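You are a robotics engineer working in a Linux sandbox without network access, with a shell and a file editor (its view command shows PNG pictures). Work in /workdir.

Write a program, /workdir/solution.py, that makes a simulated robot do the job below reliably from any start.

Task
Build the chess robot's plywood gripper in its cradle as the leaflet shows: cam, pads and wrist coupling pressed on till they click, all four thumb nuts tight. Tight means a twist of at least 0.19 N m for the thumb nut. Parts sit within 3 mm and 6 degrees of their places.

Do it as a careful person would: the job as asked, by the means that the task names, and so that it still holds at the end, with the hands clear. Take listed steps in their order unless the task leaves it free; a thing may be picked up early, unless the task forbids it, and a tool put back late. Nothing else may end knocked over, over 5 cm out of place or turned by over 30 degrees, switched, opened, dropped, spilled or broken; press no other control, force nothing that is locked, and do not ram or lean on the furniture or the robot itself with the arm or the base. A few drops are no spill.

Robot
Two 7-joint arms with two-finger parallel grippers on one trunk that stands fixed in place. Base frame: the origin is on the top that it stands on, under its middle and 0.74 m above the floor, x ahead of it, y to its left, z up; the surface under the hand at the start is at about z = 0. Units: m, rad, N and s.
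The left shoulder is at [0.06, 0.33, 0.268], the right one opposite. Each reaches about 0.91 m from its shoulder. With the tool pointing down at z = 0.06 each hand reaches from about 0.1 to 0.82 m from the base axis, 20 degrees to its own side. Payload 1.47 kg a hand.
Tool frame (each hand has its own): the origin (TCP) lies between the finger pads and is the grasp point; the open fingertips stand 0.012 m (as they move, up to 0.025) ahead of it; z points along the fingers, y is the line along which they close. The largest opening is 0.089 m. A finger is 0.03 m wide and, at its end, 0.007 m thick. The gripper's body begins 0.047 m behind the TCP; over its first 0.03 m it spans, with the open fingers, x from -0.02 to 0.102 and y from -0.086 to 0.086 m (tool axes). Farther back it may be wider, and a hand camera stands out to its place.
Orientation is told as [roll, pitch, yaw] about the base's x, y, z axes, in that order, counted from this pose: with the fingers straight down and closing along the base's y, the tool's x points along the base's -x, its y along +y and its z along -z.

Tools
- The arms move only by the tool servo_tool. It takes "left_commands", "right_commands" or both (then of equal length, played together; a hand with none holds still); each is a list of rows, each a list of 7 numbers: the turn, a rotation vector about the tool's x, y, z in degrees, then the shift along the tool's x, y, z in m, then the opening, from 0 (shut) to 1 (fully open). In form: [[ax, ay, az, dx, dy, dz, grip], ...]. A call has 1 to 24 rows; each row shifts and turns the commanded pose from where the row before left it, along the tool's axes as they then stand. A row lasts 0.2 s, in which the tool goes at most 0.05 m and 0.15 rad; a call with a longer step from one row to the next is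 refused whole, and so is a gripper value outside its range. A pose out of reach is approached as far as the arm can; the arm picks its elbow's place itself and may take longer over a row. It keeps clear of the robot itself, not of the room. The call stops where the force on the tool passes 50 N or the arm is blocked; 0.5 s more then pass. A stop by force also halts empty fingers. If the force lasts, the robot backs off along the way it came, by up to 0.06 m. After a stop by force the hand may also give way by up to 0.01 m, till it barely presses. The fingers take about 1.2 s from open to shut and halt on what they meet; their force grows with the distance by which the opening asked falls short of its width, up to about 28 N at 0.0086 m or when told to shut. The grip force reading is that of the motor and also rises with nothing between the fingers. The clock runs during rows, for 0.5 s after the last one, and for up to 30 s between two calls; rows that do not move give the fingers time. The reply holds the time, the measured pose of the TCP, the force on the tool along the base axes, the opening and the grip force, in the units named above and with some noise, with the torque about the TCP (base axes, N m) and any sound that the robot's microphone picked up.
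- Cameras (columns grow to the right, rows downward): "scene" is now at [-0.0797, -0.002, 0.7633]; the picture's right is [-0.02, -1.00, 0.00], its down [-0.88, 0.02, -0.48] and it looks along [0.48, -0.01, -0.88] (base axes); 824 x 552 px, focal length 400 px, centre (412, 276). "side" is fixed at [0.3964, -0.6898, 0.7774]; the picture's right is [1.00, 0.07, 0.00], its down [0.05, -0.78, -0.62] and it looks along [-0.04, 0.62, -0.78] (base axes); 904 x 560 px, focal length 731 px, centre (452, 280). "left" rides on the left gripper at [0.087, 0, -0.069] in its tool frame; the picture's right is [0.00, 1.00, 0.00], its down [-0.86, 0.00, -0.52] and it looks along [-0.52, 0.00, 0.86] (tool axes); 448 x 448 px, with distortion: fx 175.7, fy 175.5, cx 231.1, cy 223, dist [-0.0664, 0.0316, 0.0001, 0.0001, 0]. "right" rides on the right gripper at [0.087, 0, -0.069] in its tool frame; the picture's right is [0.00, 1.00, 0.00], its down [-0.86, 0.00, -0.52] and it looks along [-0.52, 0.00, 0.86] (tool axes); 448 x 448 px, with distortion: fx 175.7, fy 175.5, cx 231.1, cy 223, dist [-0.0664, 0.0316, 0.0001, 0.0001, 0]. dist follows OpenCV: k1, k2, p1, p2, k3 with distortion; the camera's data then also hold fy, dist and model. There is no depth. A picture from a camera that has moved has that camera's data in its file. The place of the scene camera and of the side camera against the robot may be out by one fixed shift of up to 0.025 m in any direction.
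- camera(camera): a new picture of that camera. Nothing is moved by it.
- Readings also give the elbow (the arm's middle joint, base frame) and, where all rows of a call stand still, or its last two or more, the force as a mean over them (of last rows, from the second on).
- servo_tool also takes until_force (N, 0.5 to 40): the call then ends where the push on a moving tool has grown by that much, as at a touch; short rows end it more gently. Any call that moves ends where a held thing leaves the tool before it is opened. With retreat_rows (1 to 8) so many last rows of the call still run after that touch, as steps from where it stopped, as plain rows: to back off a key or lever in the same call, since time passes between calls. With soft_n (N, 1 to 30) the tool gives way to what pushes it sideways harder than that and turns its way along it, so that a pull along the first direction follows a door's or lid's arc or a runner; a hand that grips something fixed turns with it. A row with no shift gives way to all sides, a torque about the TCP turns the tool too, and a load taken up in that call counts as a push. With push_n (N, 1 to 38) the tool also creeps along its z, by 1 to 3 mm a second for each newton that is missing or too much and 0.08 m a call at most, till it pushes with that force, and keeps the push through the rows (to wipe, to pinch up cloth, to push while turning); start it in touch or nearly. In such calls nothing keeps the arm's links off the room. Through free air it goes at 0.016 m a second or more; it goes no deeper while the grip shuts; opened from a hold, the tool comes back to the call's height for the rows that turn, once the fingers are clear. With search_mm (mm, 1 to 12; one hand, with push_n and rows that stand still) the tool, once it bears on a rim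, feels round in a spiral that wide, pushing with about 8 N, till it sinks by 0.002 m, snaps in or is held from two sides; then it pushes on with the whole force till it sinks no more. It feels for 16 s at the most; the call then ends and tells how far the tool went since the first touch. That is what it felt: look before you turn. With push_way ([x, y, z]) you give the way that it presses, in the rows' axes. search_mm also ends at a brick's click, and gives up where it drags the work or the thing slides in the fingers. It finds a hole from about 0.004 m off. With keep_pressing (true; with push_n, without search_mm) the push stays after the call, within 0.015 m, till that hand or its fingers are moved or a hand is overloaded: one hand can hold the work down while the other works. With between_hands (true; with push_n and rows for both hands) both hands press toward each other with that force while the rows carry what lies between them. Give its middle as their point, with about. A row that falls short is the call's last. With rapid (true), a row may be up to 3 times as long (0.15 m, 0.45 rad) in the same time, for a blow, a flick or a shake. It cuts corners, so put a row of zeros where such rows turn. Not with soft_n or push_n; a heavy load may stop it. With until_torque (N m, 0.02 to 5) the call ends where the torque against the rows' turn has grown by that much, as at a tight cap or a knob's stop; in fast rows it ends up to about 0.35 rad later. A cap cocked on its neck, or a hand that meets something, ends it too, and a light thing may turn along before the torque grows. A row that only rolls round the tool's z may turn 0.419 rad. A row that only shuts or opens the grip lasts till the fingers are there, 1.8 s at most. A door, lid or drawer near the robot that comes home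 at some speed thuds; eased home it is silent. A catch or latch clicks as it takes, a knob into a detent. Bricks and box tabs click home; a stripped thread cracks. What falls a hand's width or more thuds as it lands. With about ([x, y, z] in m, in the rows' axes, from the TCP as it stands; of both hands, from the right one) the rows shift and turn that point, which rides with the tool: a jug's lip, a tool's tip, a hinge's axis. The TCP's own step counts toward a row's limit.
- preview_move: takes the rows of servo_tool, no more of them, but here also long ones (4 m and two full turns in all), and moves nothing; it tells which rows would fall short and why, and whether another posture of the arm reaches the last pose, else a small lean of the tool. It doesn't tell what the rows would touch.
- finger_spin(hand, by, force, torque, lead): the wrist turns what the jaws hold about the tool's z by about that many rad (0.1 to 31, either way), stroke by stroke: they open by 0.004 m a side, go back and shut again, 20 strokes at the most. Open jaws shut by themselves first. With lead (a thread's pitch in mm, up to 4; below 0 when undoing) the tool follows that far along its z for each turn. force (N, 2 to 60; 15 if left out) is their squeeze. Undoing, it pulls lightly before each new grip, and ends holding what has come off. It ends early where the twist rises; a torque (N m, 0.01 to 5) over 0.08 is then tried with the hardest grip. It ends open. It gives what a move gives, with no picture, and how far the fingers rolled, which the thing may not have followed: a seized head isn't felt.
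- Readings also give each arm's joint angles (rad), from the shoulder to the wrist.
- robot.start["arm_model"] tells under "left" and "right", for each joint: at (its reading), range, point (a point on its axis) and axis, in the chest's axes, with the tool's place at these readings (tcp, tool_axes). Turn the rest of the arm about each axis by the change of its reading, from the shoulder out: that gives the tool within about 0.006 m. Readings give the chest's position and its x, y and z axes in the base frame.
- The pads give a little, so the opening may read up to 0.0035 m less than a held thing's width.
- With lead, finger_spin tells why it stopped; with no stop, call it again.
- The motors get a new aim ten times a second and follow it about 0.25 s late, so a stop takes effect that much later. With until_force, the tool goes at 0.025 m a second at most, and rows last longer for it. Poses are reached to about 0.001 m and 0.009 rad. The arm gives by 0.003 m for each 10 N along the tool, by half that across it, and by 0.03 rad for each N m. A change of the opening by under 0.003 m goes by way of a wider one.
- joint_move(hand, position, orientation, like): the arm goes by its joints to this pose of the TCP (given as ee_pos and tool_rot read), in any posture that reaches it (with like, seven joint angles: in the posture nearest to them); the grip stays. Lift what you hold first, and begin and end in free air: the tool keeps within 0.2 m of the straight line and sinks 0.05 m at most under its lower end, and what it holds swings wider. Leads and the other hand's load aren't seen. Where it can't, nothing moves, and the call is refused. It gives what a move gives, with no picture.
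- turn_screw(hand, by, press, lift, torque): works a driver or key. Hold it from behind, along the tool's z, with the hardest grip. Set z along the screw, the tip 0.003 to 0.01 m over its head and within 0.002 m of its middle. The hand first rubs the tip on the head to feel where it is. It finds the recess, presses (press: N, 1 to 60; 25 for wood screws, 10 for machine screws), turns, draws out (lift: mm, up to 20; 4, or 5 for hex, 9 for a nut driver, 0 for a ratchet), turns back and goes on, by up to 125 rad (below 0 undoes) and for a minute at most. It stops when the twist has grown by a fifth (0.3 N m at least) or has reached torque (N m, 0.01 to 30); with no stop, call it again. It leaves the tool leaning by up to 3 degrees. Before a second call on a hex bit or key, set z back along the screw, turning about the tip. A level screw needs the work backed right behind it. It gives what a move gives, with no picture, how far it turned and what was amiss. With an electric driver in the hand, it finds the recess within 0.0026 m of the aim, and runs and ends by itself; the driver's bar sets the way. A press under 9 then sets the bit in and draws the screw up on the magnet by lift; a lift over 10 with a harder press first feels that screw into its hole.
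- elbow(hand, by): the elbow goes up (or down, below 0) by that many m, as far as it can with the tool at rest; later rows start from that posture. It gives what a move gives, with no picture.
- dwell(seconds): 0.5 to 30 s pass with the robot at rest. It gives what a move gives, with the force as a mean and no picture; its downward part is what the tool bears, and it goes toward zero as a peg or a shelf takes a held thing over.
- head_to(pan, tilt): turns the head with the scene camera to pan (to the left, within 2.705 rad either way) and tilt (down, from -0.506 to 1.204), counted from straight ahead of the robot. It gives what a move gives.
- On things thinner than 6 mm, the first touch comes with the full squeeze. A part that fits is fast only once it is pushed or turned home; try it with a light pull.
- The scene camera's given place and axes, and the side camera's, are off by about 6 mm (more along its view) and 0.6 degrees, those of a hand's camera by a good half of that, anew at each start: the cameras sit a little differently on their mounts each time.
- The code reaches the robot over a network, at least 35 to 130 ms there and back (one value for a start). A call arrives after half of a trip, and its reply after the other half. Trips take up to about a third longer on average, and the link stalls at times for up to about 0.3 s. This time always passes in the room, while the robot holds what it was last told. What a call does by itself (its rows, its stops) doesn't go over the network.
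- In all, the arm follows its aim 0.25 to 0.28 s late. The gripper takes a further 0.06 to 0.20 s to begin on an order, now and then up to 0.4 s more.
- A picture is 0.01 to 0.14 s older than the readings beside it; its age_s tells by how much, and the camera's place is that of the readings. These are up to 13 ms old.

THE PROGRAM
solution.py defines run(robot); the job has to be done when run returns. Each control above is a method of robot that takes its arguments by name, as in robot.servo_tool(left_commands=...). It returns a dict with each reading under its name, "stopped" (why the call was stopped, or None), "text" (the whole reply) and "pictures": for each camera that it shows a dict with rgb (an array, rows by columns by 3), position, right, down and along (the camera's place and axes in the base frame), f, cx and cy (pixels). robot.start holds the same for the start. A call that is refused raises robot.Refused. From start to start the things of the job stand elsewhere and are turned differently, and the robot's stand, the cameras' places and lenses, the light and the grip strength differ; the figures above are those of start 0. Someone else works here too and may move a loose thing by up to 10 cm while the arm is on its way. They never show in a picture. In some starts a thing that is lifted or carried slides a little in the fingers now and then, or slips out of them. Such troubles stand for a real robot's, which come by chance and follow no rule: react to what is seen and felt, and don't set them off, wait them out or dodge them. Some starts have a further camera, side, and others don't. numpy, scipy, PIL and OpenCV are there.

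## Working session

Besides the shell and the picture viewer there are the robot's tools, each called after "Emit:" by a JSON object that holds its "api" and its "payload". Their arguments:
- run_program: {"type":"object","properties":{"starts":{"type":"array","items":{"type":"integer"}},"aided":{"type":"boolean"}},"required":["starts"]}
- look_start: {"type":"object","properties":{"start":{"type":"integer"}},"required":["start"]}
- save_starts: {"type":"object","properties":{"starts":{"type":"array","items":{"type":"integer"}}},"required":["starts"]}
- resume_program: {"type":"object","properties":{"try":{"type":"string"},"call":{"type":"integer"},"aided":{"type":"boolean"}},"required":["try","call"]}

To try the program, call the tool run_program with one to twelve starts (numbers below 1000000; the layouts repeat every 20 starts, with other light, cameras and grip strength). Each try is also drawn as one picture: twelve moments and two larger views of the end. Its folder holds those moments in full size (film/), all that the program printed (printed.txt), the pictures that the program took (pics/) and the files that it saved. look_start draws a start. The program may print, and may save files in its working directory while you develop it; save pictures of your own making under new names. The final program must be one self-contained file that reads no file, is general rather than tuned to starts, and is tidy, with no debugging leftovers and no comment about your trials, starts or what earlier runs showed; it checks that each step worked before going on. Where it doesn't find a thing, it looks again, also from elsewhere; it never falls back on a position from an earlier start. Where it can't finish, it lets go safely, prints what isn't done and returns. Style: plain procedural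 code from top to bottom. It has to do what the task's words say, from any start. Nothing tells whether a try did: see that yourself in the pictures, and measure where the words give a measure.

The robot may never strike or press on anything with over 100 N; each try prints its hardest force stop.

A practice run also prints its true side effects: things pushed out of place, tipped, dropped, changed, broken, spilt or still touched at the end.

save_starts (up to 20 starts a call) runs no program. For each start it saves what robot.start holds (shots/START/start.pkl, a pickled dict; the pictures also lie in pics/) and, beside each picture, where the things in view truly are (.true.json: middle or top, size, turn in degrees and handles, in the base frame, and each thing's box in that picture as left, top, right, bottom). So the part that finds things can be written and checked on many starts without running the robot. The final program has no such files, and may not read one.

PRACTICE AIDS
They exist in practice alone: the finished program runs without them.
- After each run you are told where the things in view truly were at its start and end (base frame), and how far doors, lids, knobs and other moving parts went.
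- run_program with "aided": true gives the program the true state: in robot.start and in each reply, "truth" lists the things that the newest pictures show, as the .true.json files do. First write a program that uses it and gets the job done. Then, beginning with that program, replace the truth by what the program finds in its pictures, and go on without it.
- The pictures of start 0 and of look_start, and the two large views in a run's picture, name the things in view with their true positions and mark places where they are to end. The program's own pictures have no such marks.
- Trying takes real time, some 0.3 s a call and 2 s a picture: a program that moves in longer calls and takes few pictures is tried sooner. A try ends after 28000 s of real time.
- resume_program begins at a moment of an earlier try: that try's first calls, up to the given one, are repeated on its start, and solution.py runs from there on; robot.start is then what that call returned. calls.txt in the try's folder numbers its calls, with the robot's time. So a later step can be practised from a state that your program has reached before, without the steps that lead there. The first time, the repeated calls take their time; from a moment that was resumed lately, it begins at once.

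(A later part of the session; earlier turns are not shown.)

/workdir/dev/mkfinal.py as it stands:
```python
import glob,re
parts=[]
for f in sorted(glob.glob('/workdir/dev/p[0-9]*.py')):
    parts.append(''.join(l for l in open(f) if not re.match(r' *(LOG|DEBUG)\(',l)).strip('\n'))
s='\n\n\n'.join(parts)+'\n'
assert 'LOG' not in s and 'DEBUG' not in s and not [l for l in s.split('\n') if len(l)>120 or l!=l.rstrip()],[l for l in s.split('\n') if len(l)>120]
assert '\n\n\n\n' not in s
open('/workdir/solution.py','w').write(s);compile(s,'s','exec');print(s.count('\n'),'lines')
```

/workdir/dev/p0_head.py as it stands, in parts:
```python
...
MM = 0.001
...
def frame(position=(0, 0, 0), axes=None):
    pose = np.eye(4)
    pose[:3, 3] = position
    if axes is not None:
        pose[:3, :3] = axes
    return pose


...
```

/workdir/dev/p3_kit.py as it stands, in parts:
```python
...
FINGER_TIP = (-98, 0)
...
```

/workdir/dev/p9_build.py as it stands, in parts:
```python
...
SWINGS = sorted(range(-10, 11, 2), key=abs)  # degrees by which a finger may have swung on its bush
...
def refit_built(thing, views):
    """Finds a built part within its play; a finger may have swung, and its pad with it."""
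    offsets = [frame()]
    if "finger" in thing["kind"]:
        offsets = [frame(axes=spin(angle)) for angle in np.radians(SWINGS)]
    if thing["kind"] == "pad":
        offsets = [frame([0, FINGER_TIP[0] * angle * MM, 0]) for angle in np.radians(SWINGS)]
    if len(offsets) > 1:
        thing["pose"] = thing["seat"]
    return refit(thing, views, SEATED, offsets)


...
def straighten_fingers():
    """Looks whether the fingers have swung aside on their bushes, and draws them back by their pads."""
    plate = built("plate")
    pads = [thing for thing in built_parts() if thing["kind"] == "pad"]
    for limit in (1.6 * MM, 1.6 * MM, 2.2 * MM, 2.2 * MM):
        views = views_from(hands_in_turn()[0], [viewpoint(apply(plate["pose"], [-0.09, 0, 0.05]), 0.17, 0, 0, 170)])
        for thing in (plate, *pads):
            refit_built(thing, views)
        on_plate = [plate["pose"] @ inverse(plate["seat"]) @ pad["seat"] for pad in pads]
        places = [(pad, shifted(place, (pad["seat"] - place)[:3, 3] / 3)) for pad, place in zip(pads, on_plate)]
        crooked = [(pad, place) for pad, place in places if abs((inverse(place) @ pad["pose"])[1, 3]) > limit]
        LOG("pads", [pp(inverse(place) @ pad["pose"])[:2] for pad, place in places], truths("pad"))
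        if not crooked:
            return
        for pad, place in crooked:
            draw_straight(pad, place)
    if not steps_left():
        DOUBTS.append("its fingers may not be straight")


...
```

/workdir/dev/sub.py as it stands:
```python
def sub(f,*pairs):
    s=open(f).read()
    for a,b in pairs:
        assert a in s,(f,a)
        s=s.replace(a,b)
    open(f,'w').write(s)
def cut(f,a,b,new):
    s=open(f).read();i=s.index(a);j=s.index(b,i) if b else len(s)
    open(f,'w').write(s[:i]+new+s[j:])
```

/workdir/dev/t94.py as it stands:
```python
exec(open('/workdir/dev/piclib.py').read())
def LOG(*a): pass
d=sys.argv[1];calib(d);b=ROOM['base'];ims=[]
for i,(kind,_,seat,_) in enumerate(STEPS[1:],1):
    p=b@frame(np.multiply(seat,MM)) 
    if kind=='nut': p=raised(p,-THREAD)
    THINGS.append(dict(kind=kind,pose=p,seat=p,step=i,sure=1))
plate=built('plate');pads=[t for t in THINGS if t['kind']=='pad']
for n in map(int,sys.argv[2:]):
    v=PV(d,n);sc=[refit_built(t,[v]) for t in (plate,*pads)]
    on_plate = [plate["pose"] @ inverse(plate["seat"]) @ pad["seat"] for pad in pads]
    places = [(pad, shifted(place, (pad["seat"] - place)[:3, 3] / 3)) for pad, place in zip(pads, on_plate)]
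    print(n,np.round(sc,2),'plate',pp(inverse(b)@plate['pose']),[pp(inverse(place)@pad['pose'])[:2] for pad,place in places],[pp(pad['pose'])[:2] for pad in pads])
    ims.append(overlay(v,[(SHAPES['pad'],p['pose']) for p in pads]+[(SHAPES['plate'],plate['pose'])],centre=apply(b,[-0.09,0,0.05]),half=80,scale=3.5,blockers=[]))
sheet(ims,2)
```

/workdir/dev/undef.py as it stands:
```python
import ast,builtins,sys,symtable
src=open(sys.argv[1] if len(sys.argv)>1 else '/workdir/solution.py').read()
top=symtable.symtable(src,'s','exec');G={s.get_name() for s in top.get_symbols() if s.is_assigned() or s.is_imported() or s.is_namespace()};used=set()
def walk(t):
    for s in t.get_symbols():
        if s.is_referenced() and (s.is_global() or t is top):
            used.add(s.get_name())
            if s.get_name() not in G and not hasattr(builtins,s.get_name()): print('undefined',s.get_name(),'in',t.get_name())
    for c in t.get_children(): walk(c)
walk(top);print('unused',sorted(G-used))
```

View /tmp/m.png

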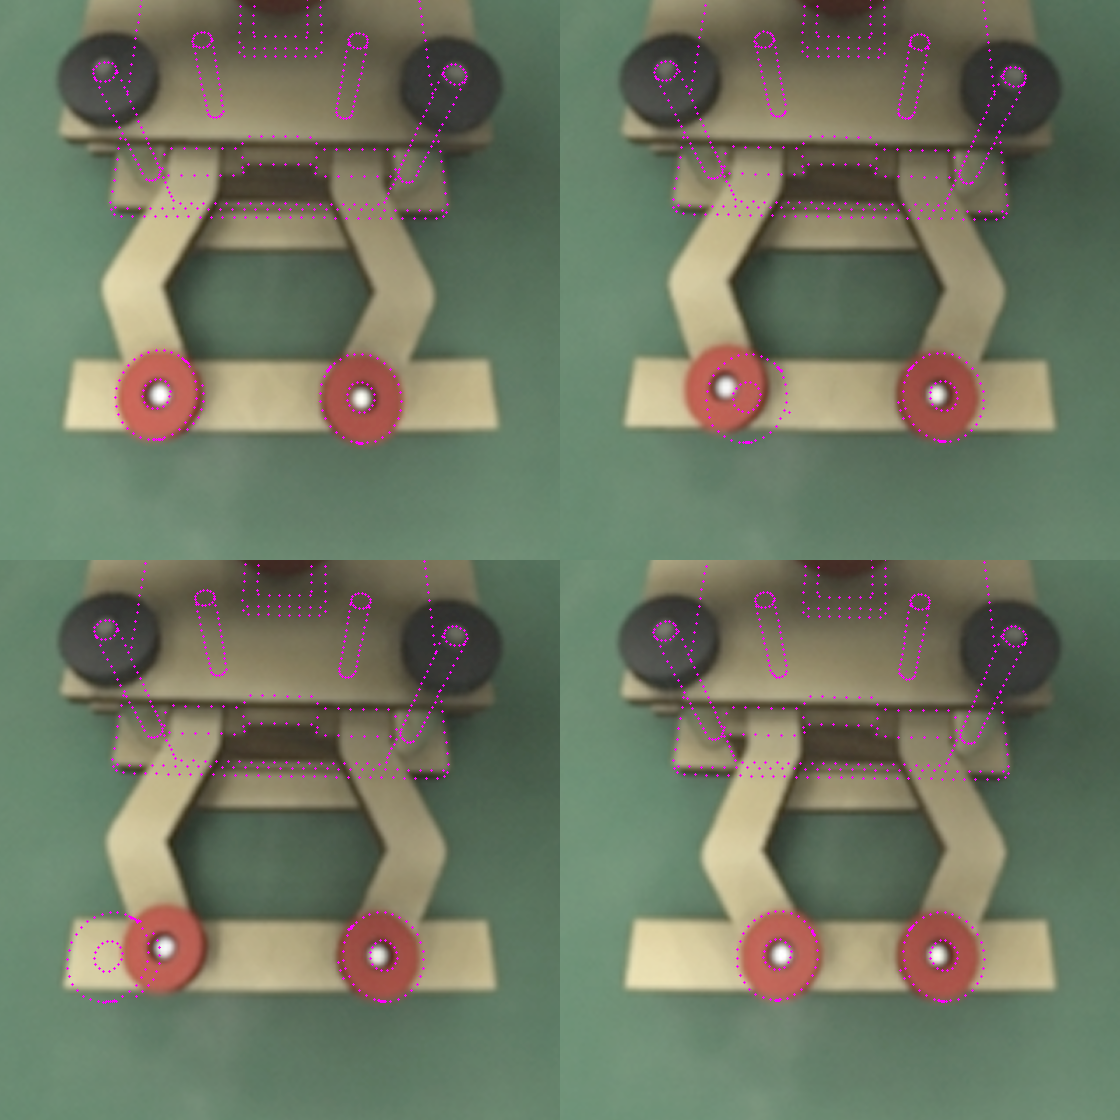

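```bash
cd /workdir/dev; cat > /tmp/ed.py <<'E'
from sub import *
sub('p9_build.py',('''        offsets = [frame([0, FINGER_TIP[0] * angle * MM, 0]) for angle in np.radians(SWINGS)]
''','''        offsets = [frame([x * MM, FINGER_TIP[0] * angle * MM, 0]) for angle in np.radians(SWINGS) for x in (0, 2, -2)]
'''),('''a finger may have swung, and its pad with it.''','''a finger may have swung or slid, and its pad with it.'''),
('''    for limit in (1.6 * MM, 1.6 * MM, 2.2 * MM, 2.2 * MM):
''','''    for limit in np.array([1.6, 1.6, 2.2, 2.2, 2.5, 2.5]) * MM:
'''))
E
PYTHONPATH=. python /tmp/ed.py; sed -i 's/^    ims.append.*$//; s/^sheet.*$//' t94.py; export OMP_NUM_THREADS=1; (python t94.py 036_start208 1063 1089 1104 1119; python t94.py 036_start201 1401 1416; python t94.py 036_start202 1850 1865 1880;python t94.py 036_start204 1182 1197; python t94.py 036_start200 1093) > /tmp/a.txt & (python t94.py 036_start205 1368 1393; python t94.py 036_start209 1252 1277; python t94.py 036_start210 1476;python t94.py 036_start211 1046; python t94.py 036_start203 1347;python t94.py 036_start206 1696) > /tmp/b.txt; wait; cat /tmp/a.txt /tmp/b.txt | sed 's/array//g' | cut -c1-170
```

```text
base [420.1 -22.6  14.   -0.    0.    0. ] {'right': ([-2.8,  4.4,  3.5,  3.5, -5.2, -6.4]), 'left': ([-0.2, -0.3,  3.8, -1.8,  1.5,  2.2])}
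1063 [0.55 0.81 0.59] plate [ 0.6  0.1  0.   0.   0.  -0.2] [([0.2, 3.1]), ([-0.2,  5.8])] [([302.8,   4.8]), ([302.3, -40.4])]
1089 [0.58 0.71 0.51] plate [ 0.8  0.2  0.   0.   0.  -0.5] [([1.3, 1.6]), ([ 0.1, -0.2])] [([304.1,   3.8]), ([302.6, -46. ])]
1104 [0.57 0.78 0.61] plate [ 0.8 -0.1  0.   0.   0.  -0.6] [([1.5, 1.8]), ([ 0.9, -0. ])] [([304.3,   3.9]), ([303.3, -45.9])]
1119 [0.59 0.62 0.56] plate [ 0.6 -0.1  0.   0.   0.  -0.6] [([  0.1, -11.2]), ([ 0.2, -0.2])] [([302.7,  -9. ]), ([302.6, -46. ])]
base [421.5 -22.4  14.    0.   -0.    0. ] {'right': ([ 1.5,  5. ,  0.7,  5.1,  6.4, -3.7]), 'left': ([-1.6, -0.3, -6.5, -1.3, -2.9,  0.7])}
1401 [0.77 0.59 0.8 ] plate [ 0.2 -0.2  0.   0.  -0.   0.1] [([0.1, 0.7]), ([0.2, 2.7])] [([303.8,   1.9]), ([303.9, -44.1])]
1416 [0.7  0.81 0.83] plate [ 0.3 -0.5  0.   0.  -0.   0.1] [([0.2, 1.2]), ([-0.1,  0.7])] [([303.9,   2.2]), ([303.7, -46.2])]
base [420.  -23.3  14.   -0.   -0.   -0. ] {'right': ([-1.4,  0.5, -0.5,  1.4,  3.4,  0.3]), 'left': ([ 0.7,  0.5,  1.1,  0.4, -4.7, -1.4])}
1850 [0.64 0.81 0.71] plate [ 0.7  0.1  0.   0.   0.  -0.4] [([0.7, 2. ]), ([0.2, 1.8])] [([303.3,   3.4]), ([302.6, -44.8])]
1865 [0.66 0.78 0.69] plate [ 0.8  0.1  0.  -0.   0.  -0.6] [([1. , 1.3]), ([-0. ,  1.5])] [([303.8,   3.1]), ([302.3, -44.7])]
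1880 [0.64 0.81 0.75] plate [ 0.9  0.1  0.  -0.   0.  -0.7] [([0.7, 1.4]), ([0.1, 1.4])] [([303.6,   3.2]), ([302.5, -44.7])]
base [420.8 -24.9  14.    0.   -0.    0. ] {'right': ([-0.3,  3.3, -3.5,  5. ,  2.5, -0.8]), 'left': ([-2.9,  2.5,  2. , -0.9,  8.1,  4. ])}
1182 [0.64 0.83 0.73] plate [ 0.2  0.5  0.  -0.   0.  -0.5] [([0. , 1.7]), ([0. , 3.1])] [([303.1,   1.7]), ([302.9, -44.9])]
1197 [0.71 0.83 0.78] plate [ 0.1  0.5  0.  -0.  -0.  -0.7] [([0. , 1.4]), ([ 0.4, -0.8])] [([303.1,   1.7]), ([303.1, -48.5])]
base [421.7 -24.3  14.    0.    0.    0.1] {'right': ([-0.9,  1.2,  4.5,  3.6, -5.9, -3. ]), 'left': ([ 3.1,  3.8, -1.5, -0.3, -2. , -4.6])}
1093 [0.66 0.83 0.83] plate [-0.2  0.3 -0.  -0.  -0.  -0.3] [([-0.4, -0.6]), ([0.1, 0.3])] [([303.2,  -0.4]), ([303.7, -47.6])]
base [421.6 -24.1  14.    0.   -0.    0. ] {'right': ([ 3.5,  1.7,  0.3, 11.5,  0.7, -5.8]), 'left': ([-0.5,  4.3,  5.3, -7.7, -0.6, -6.1])}
1368 [0.65 0.78 0.76] plate [-0.1  0.5 -0.  -0.  -0.  -0.3] [([0.1, 2.2]), ([0.7, 2.5])] [([303.7,   2.9]), ([304.1, -44.8])]
1393 [0.63 0.62 0.73] plate [-0.2  0.5 -0.  -0.  -0.  -0.5] [([-0.1,  1.4]), ([-0.1, -0. ])] [([303.5,   2.3]), ([303.3, -47.1])]
base [422.  -23.8  14.    0.   -0.   -0. ] {'right': ([-0.1,  3.8,  4.5,  0.8, -7. ,  2.5]), 'left': ([ 4.4,  2.5,  0.3, -1.5, -2.4,  3.4])}
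1252 [0.58 0.71 0.63] plate [ 0.4  0.   0.   0.   0.  -0.1] [([-0.3,  3.2]), ([-0.3,  4. ])] [([304. ,   3.6]), ([304. , -43.6])]
1277 [0.56 0.57 0.74] plate [ 0.7  0.   0.  -0.   0.  -0.1] [([1. , 0.4]), ([ 0.1, -0.1])] [([305.4,   0.7]), ([304.5, -47.8])]
base [421.8 -24.6  14.   -0.    0.   -0.1] {'right': ([-1.4,  0.6,  2.3, -3.7, -1.8,  3.2]), 'left': ([ 2.9, -1.1, -1.4, -3.4, -3.3, -1. ])}
1476 [0.61 0.72 0.73] plate [ 0.3  0.3  0.  -0.   0.  -0.5] [([1. , 1.5]), ([-0.1,  1.9])] [([305.2,   1.8]), ([303.7, -45.8])]
base [421.6 -24.8  14.   -0.    0.   -0. ] {'right': ([ 1.9,  1.9,  2.3, -1.4, -0.8,  0.9]), 'left': ([ 3.2,  1.1, -0.8, -9.3,  2.3,  1.8])}
1046 [0.52 0.66 0.69] plate [-0.3  0.6 -0.  -0.  -0.  -0.3] [([0.3, 2. ]), ([-0.2, -0.2])] [([303.9,   2. ]), ([303.1, -48.2])]
base [421.9 -24.7  14.   -0.   -0.    0. ] {'right': ([-1.6,  0.8,  3.6,  2.4,  6. , -0.4]), 'left': ([ 1.6, -0.7, -5.8, -4.4,  5.1,  6.6])}
1347 [0.59 0.79 0.66] plate [-0.4  0.2 -0.  -0.  -0.  -0.2] [([0.3, 0.6]), ([0.2, 0.6])] [([303.9,   0.2]), ([303.8, -47.8])]
base [420.7 -74.6  14.    0.    0.   -0.1] {'right': ([-2.8,  4. , -6.8, -6.6, -5.8,  3.8]), 'left': ([-1.7, -0.4, -3.8,  4.5,  2.6, -1.9])}
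1696 [0.63 0.74 0.65] plate [-0.2 -0.5 -0.   0.  -0.   0.1] [([-0.9,  0.8]), ([-0.3,  1.4])] [([301.7, -50. ]), ([302.3, -97.4])]
```

```bash
cd /workdir/dev; python mkfinal.py; python undef.py; cp ../solution.py final_039.py; diff final_036.py final_039.py | grep '^[<>]' | cut -c1-130 | head -120
```

```text
2147 lines
unused ['run']
>     for knock in re.findall(".*(?:leant on|was blocked).*", reply["text"])[:1]:
>         print(f"A knock: {knock}.")
<     angles = Rotation.from_matrix(tool[:3, :3] @ FINGERS_DOWN).as_euler("xyz")
<     reply = note(ARM["robot"].joint_move(hand=hand, position=tool[:3, 3].tolist(), orientation=angles.tolist(),
<                                          like=like.tolist()))
<     if reply["stopped"]:
>     """Goes to a pose by the joints; where the arm is stopped, it goes back the way it came."""
>     for goal, joints in ((tool, like), (tool_pose(hand), reading(hand, "joint angles"))):
>         angles = Rotation.from_matrix(goal[:3, :3] @ FINGERS_DOWN).as_euler("xyz")
>         reply = note(ARM["robot"].joint_move(hand=hand, position=goal[:3, 3].tolist(), orientation=angles.tolist(),
>                                              like=joints.tolist()))
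>         if goal is tool and not reply["stopped"]:
>             return
<         raise Trouble(f"the {hand} arm was stopped on its way")
>     raise out_of_reach(hand, tool)
> HUBS = ((0.34, 0.16), (0.44, 0.05), (0.42, -0.15), (0.47, 0.2))  # x, and y toward the arm's own side
< def travel(hand, goal, target=None):
<     """Takes the arm to these joint angles: directly, over the middle, or with the elbow first swung inward."""
<     middle = frame([0.34, SIDE[hand] * 0.16, 0.33], tool_axes(-SIDE[hand] * 2.5))
<     hub = max((solve_joints(hand, middle, swivel) for swivel in (0, 0.3, 0.6)),
<               key=lambda joints: min(arm_room(hand, joints), 0))
> def routes_to(hand, goal):
>     """Ways to these joint angles: directly, by postures over the middle, or with the elbow first swung inward."""
>     yield [goal]
<     routes = [[goal], [np.r_[hub[:6], (here[6] + goal[6]) / 2], goal],
<               [np.r_[hub[:6], here[6]], np.r_[hub[:6], goal[6]], goal]]
<     if path_room(hand, [here, goal]) < 0:
<         routes += [[here + [-0.6, 0, 0.6, 0, 0, 0, 0], *route] for route in routes if arm_room(hand, here) < 0]
<         routes.sort(key=lambda route: -min(path_room(hand, [here, *route]), 0))
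<     for route in routes:
>     spots = HUBS if ARM["at work"] == {hand} else HUBS[:1]
>     hubs = [solve_joints(hand, frame([x, SIDE[hand] * y, 0.33], tool_axes(-SIDE[hand] * 2.5)), swivel)
>             for x, y in spots for swivel in (0, 0.3, 0.6, -0.3, -0.6)]
>     hubs = [hub[:6] for hub in hubs if hub is not None and arm_room(hand, hub) >= 0]
>     for hub in hubs:
>         yield [np.r_[hub, (here[6] + goal[6]) / 2], goal]
>     first = max((np.r_[hub, here[6]] for hub in hubs), key=lambda hub: min(path_room(hand, [here, hub]), 0))
>     last = max((np.r_[hub, goal[6]] for hub in hubs), key=lambda hub: min(path_room(hand, [hub, goal]), 0))
>     yield [first, last, goal]
>     if arm_room(hand, here) < 0:
>         for route in ([goal], [first, goal], [first, last, goal]):
>             yield [here + [-0.6, 0, 0.6, 0, 0, 0, 0], *route]
> 
> 
> def roomy_routes(hand, goal):
>     """The routes with room, and after them those that use up less than half of the arm's reserve."""
>     narrow = []
>     for route in routes_to(hand, goal):
>         here = reading(hand, "joint angles")
>         room = path_room(hand, [here, *route])
>         if room > -3 * MM:
>             yield route
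>         elif room > min(arm_room(hand, here), 0) - 0.03:
>             narrow.append((room, route))
>     for _, route in sorted(narrow, key=lambda entry: -entry[0]):
>         yield route
> 
> 
> def travel(hand, goal, target=None):
>     """Takes the arm to these joint angles; False where no route serves."""
>     for route in itertools.islice(roomy_routes(hand, goal), 3):
<     "servo": (-8, 11, 20, (0, 180)), "cam": (0, 2, 28, (0, 180)), "bush": (0, 16, 20, ANY_WAY),
>     "servo": (-8, 11, 20, (0, 180)), "bush": (0, 16, 20, ANY_WAY),
>     "cam": (0, 2, 28, (10, 190, -10, 170)),  # a little off its short axis, where it does not rock between the pads
<         under_tips = make_shape([box(-9, 9, y - 2, y + 2, tip, tip + 9) for y in (half, -half)])
<         ROOM["felt"].append((under_tips, tool_pose(hand)))
>         under_tips = [(make_shape([box(x - 3, x + 3, y - 2.5, y + 2.5, tip, tip + 2)]), tool_pose(hand))
>                       for x in (0, 12, -12) for y in (half, -half)]
>         ROOM["felt"] += [spot for spot in under_tips if not is_clear(*spot, 2.5 * MM)] or under_tips[:2]
<     """Finds a built part within its play; a finger may have swung, and its pad with it."""
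>     """Finds a built part within its play; a finger may have swung or slid, and its pad with it."""
<         offsets = [frame([0, FINGER_TIP[0] * angle * MM, 0]) for angle in np.radians(SWINGS)]
>         offsets = [frame([x * MM, FINGER_TIP[0] * angle * MM, 0]) for angle in np.radians(SWINGS) for x in (0, 2, -2)]
<     for limit in (1.6 * MM, 1.6 * MM, 2.2 * MM, 2.2 * MM):
>     for limit in np.array([1.6, 1.6, 2.2, 2.2, 2.5, 2.5]) * MM:
<         if rounds[step] > 40 or mishaps[step] > 8:
>         if rounds[step] > 40 or mishaps[step] > 11:
```

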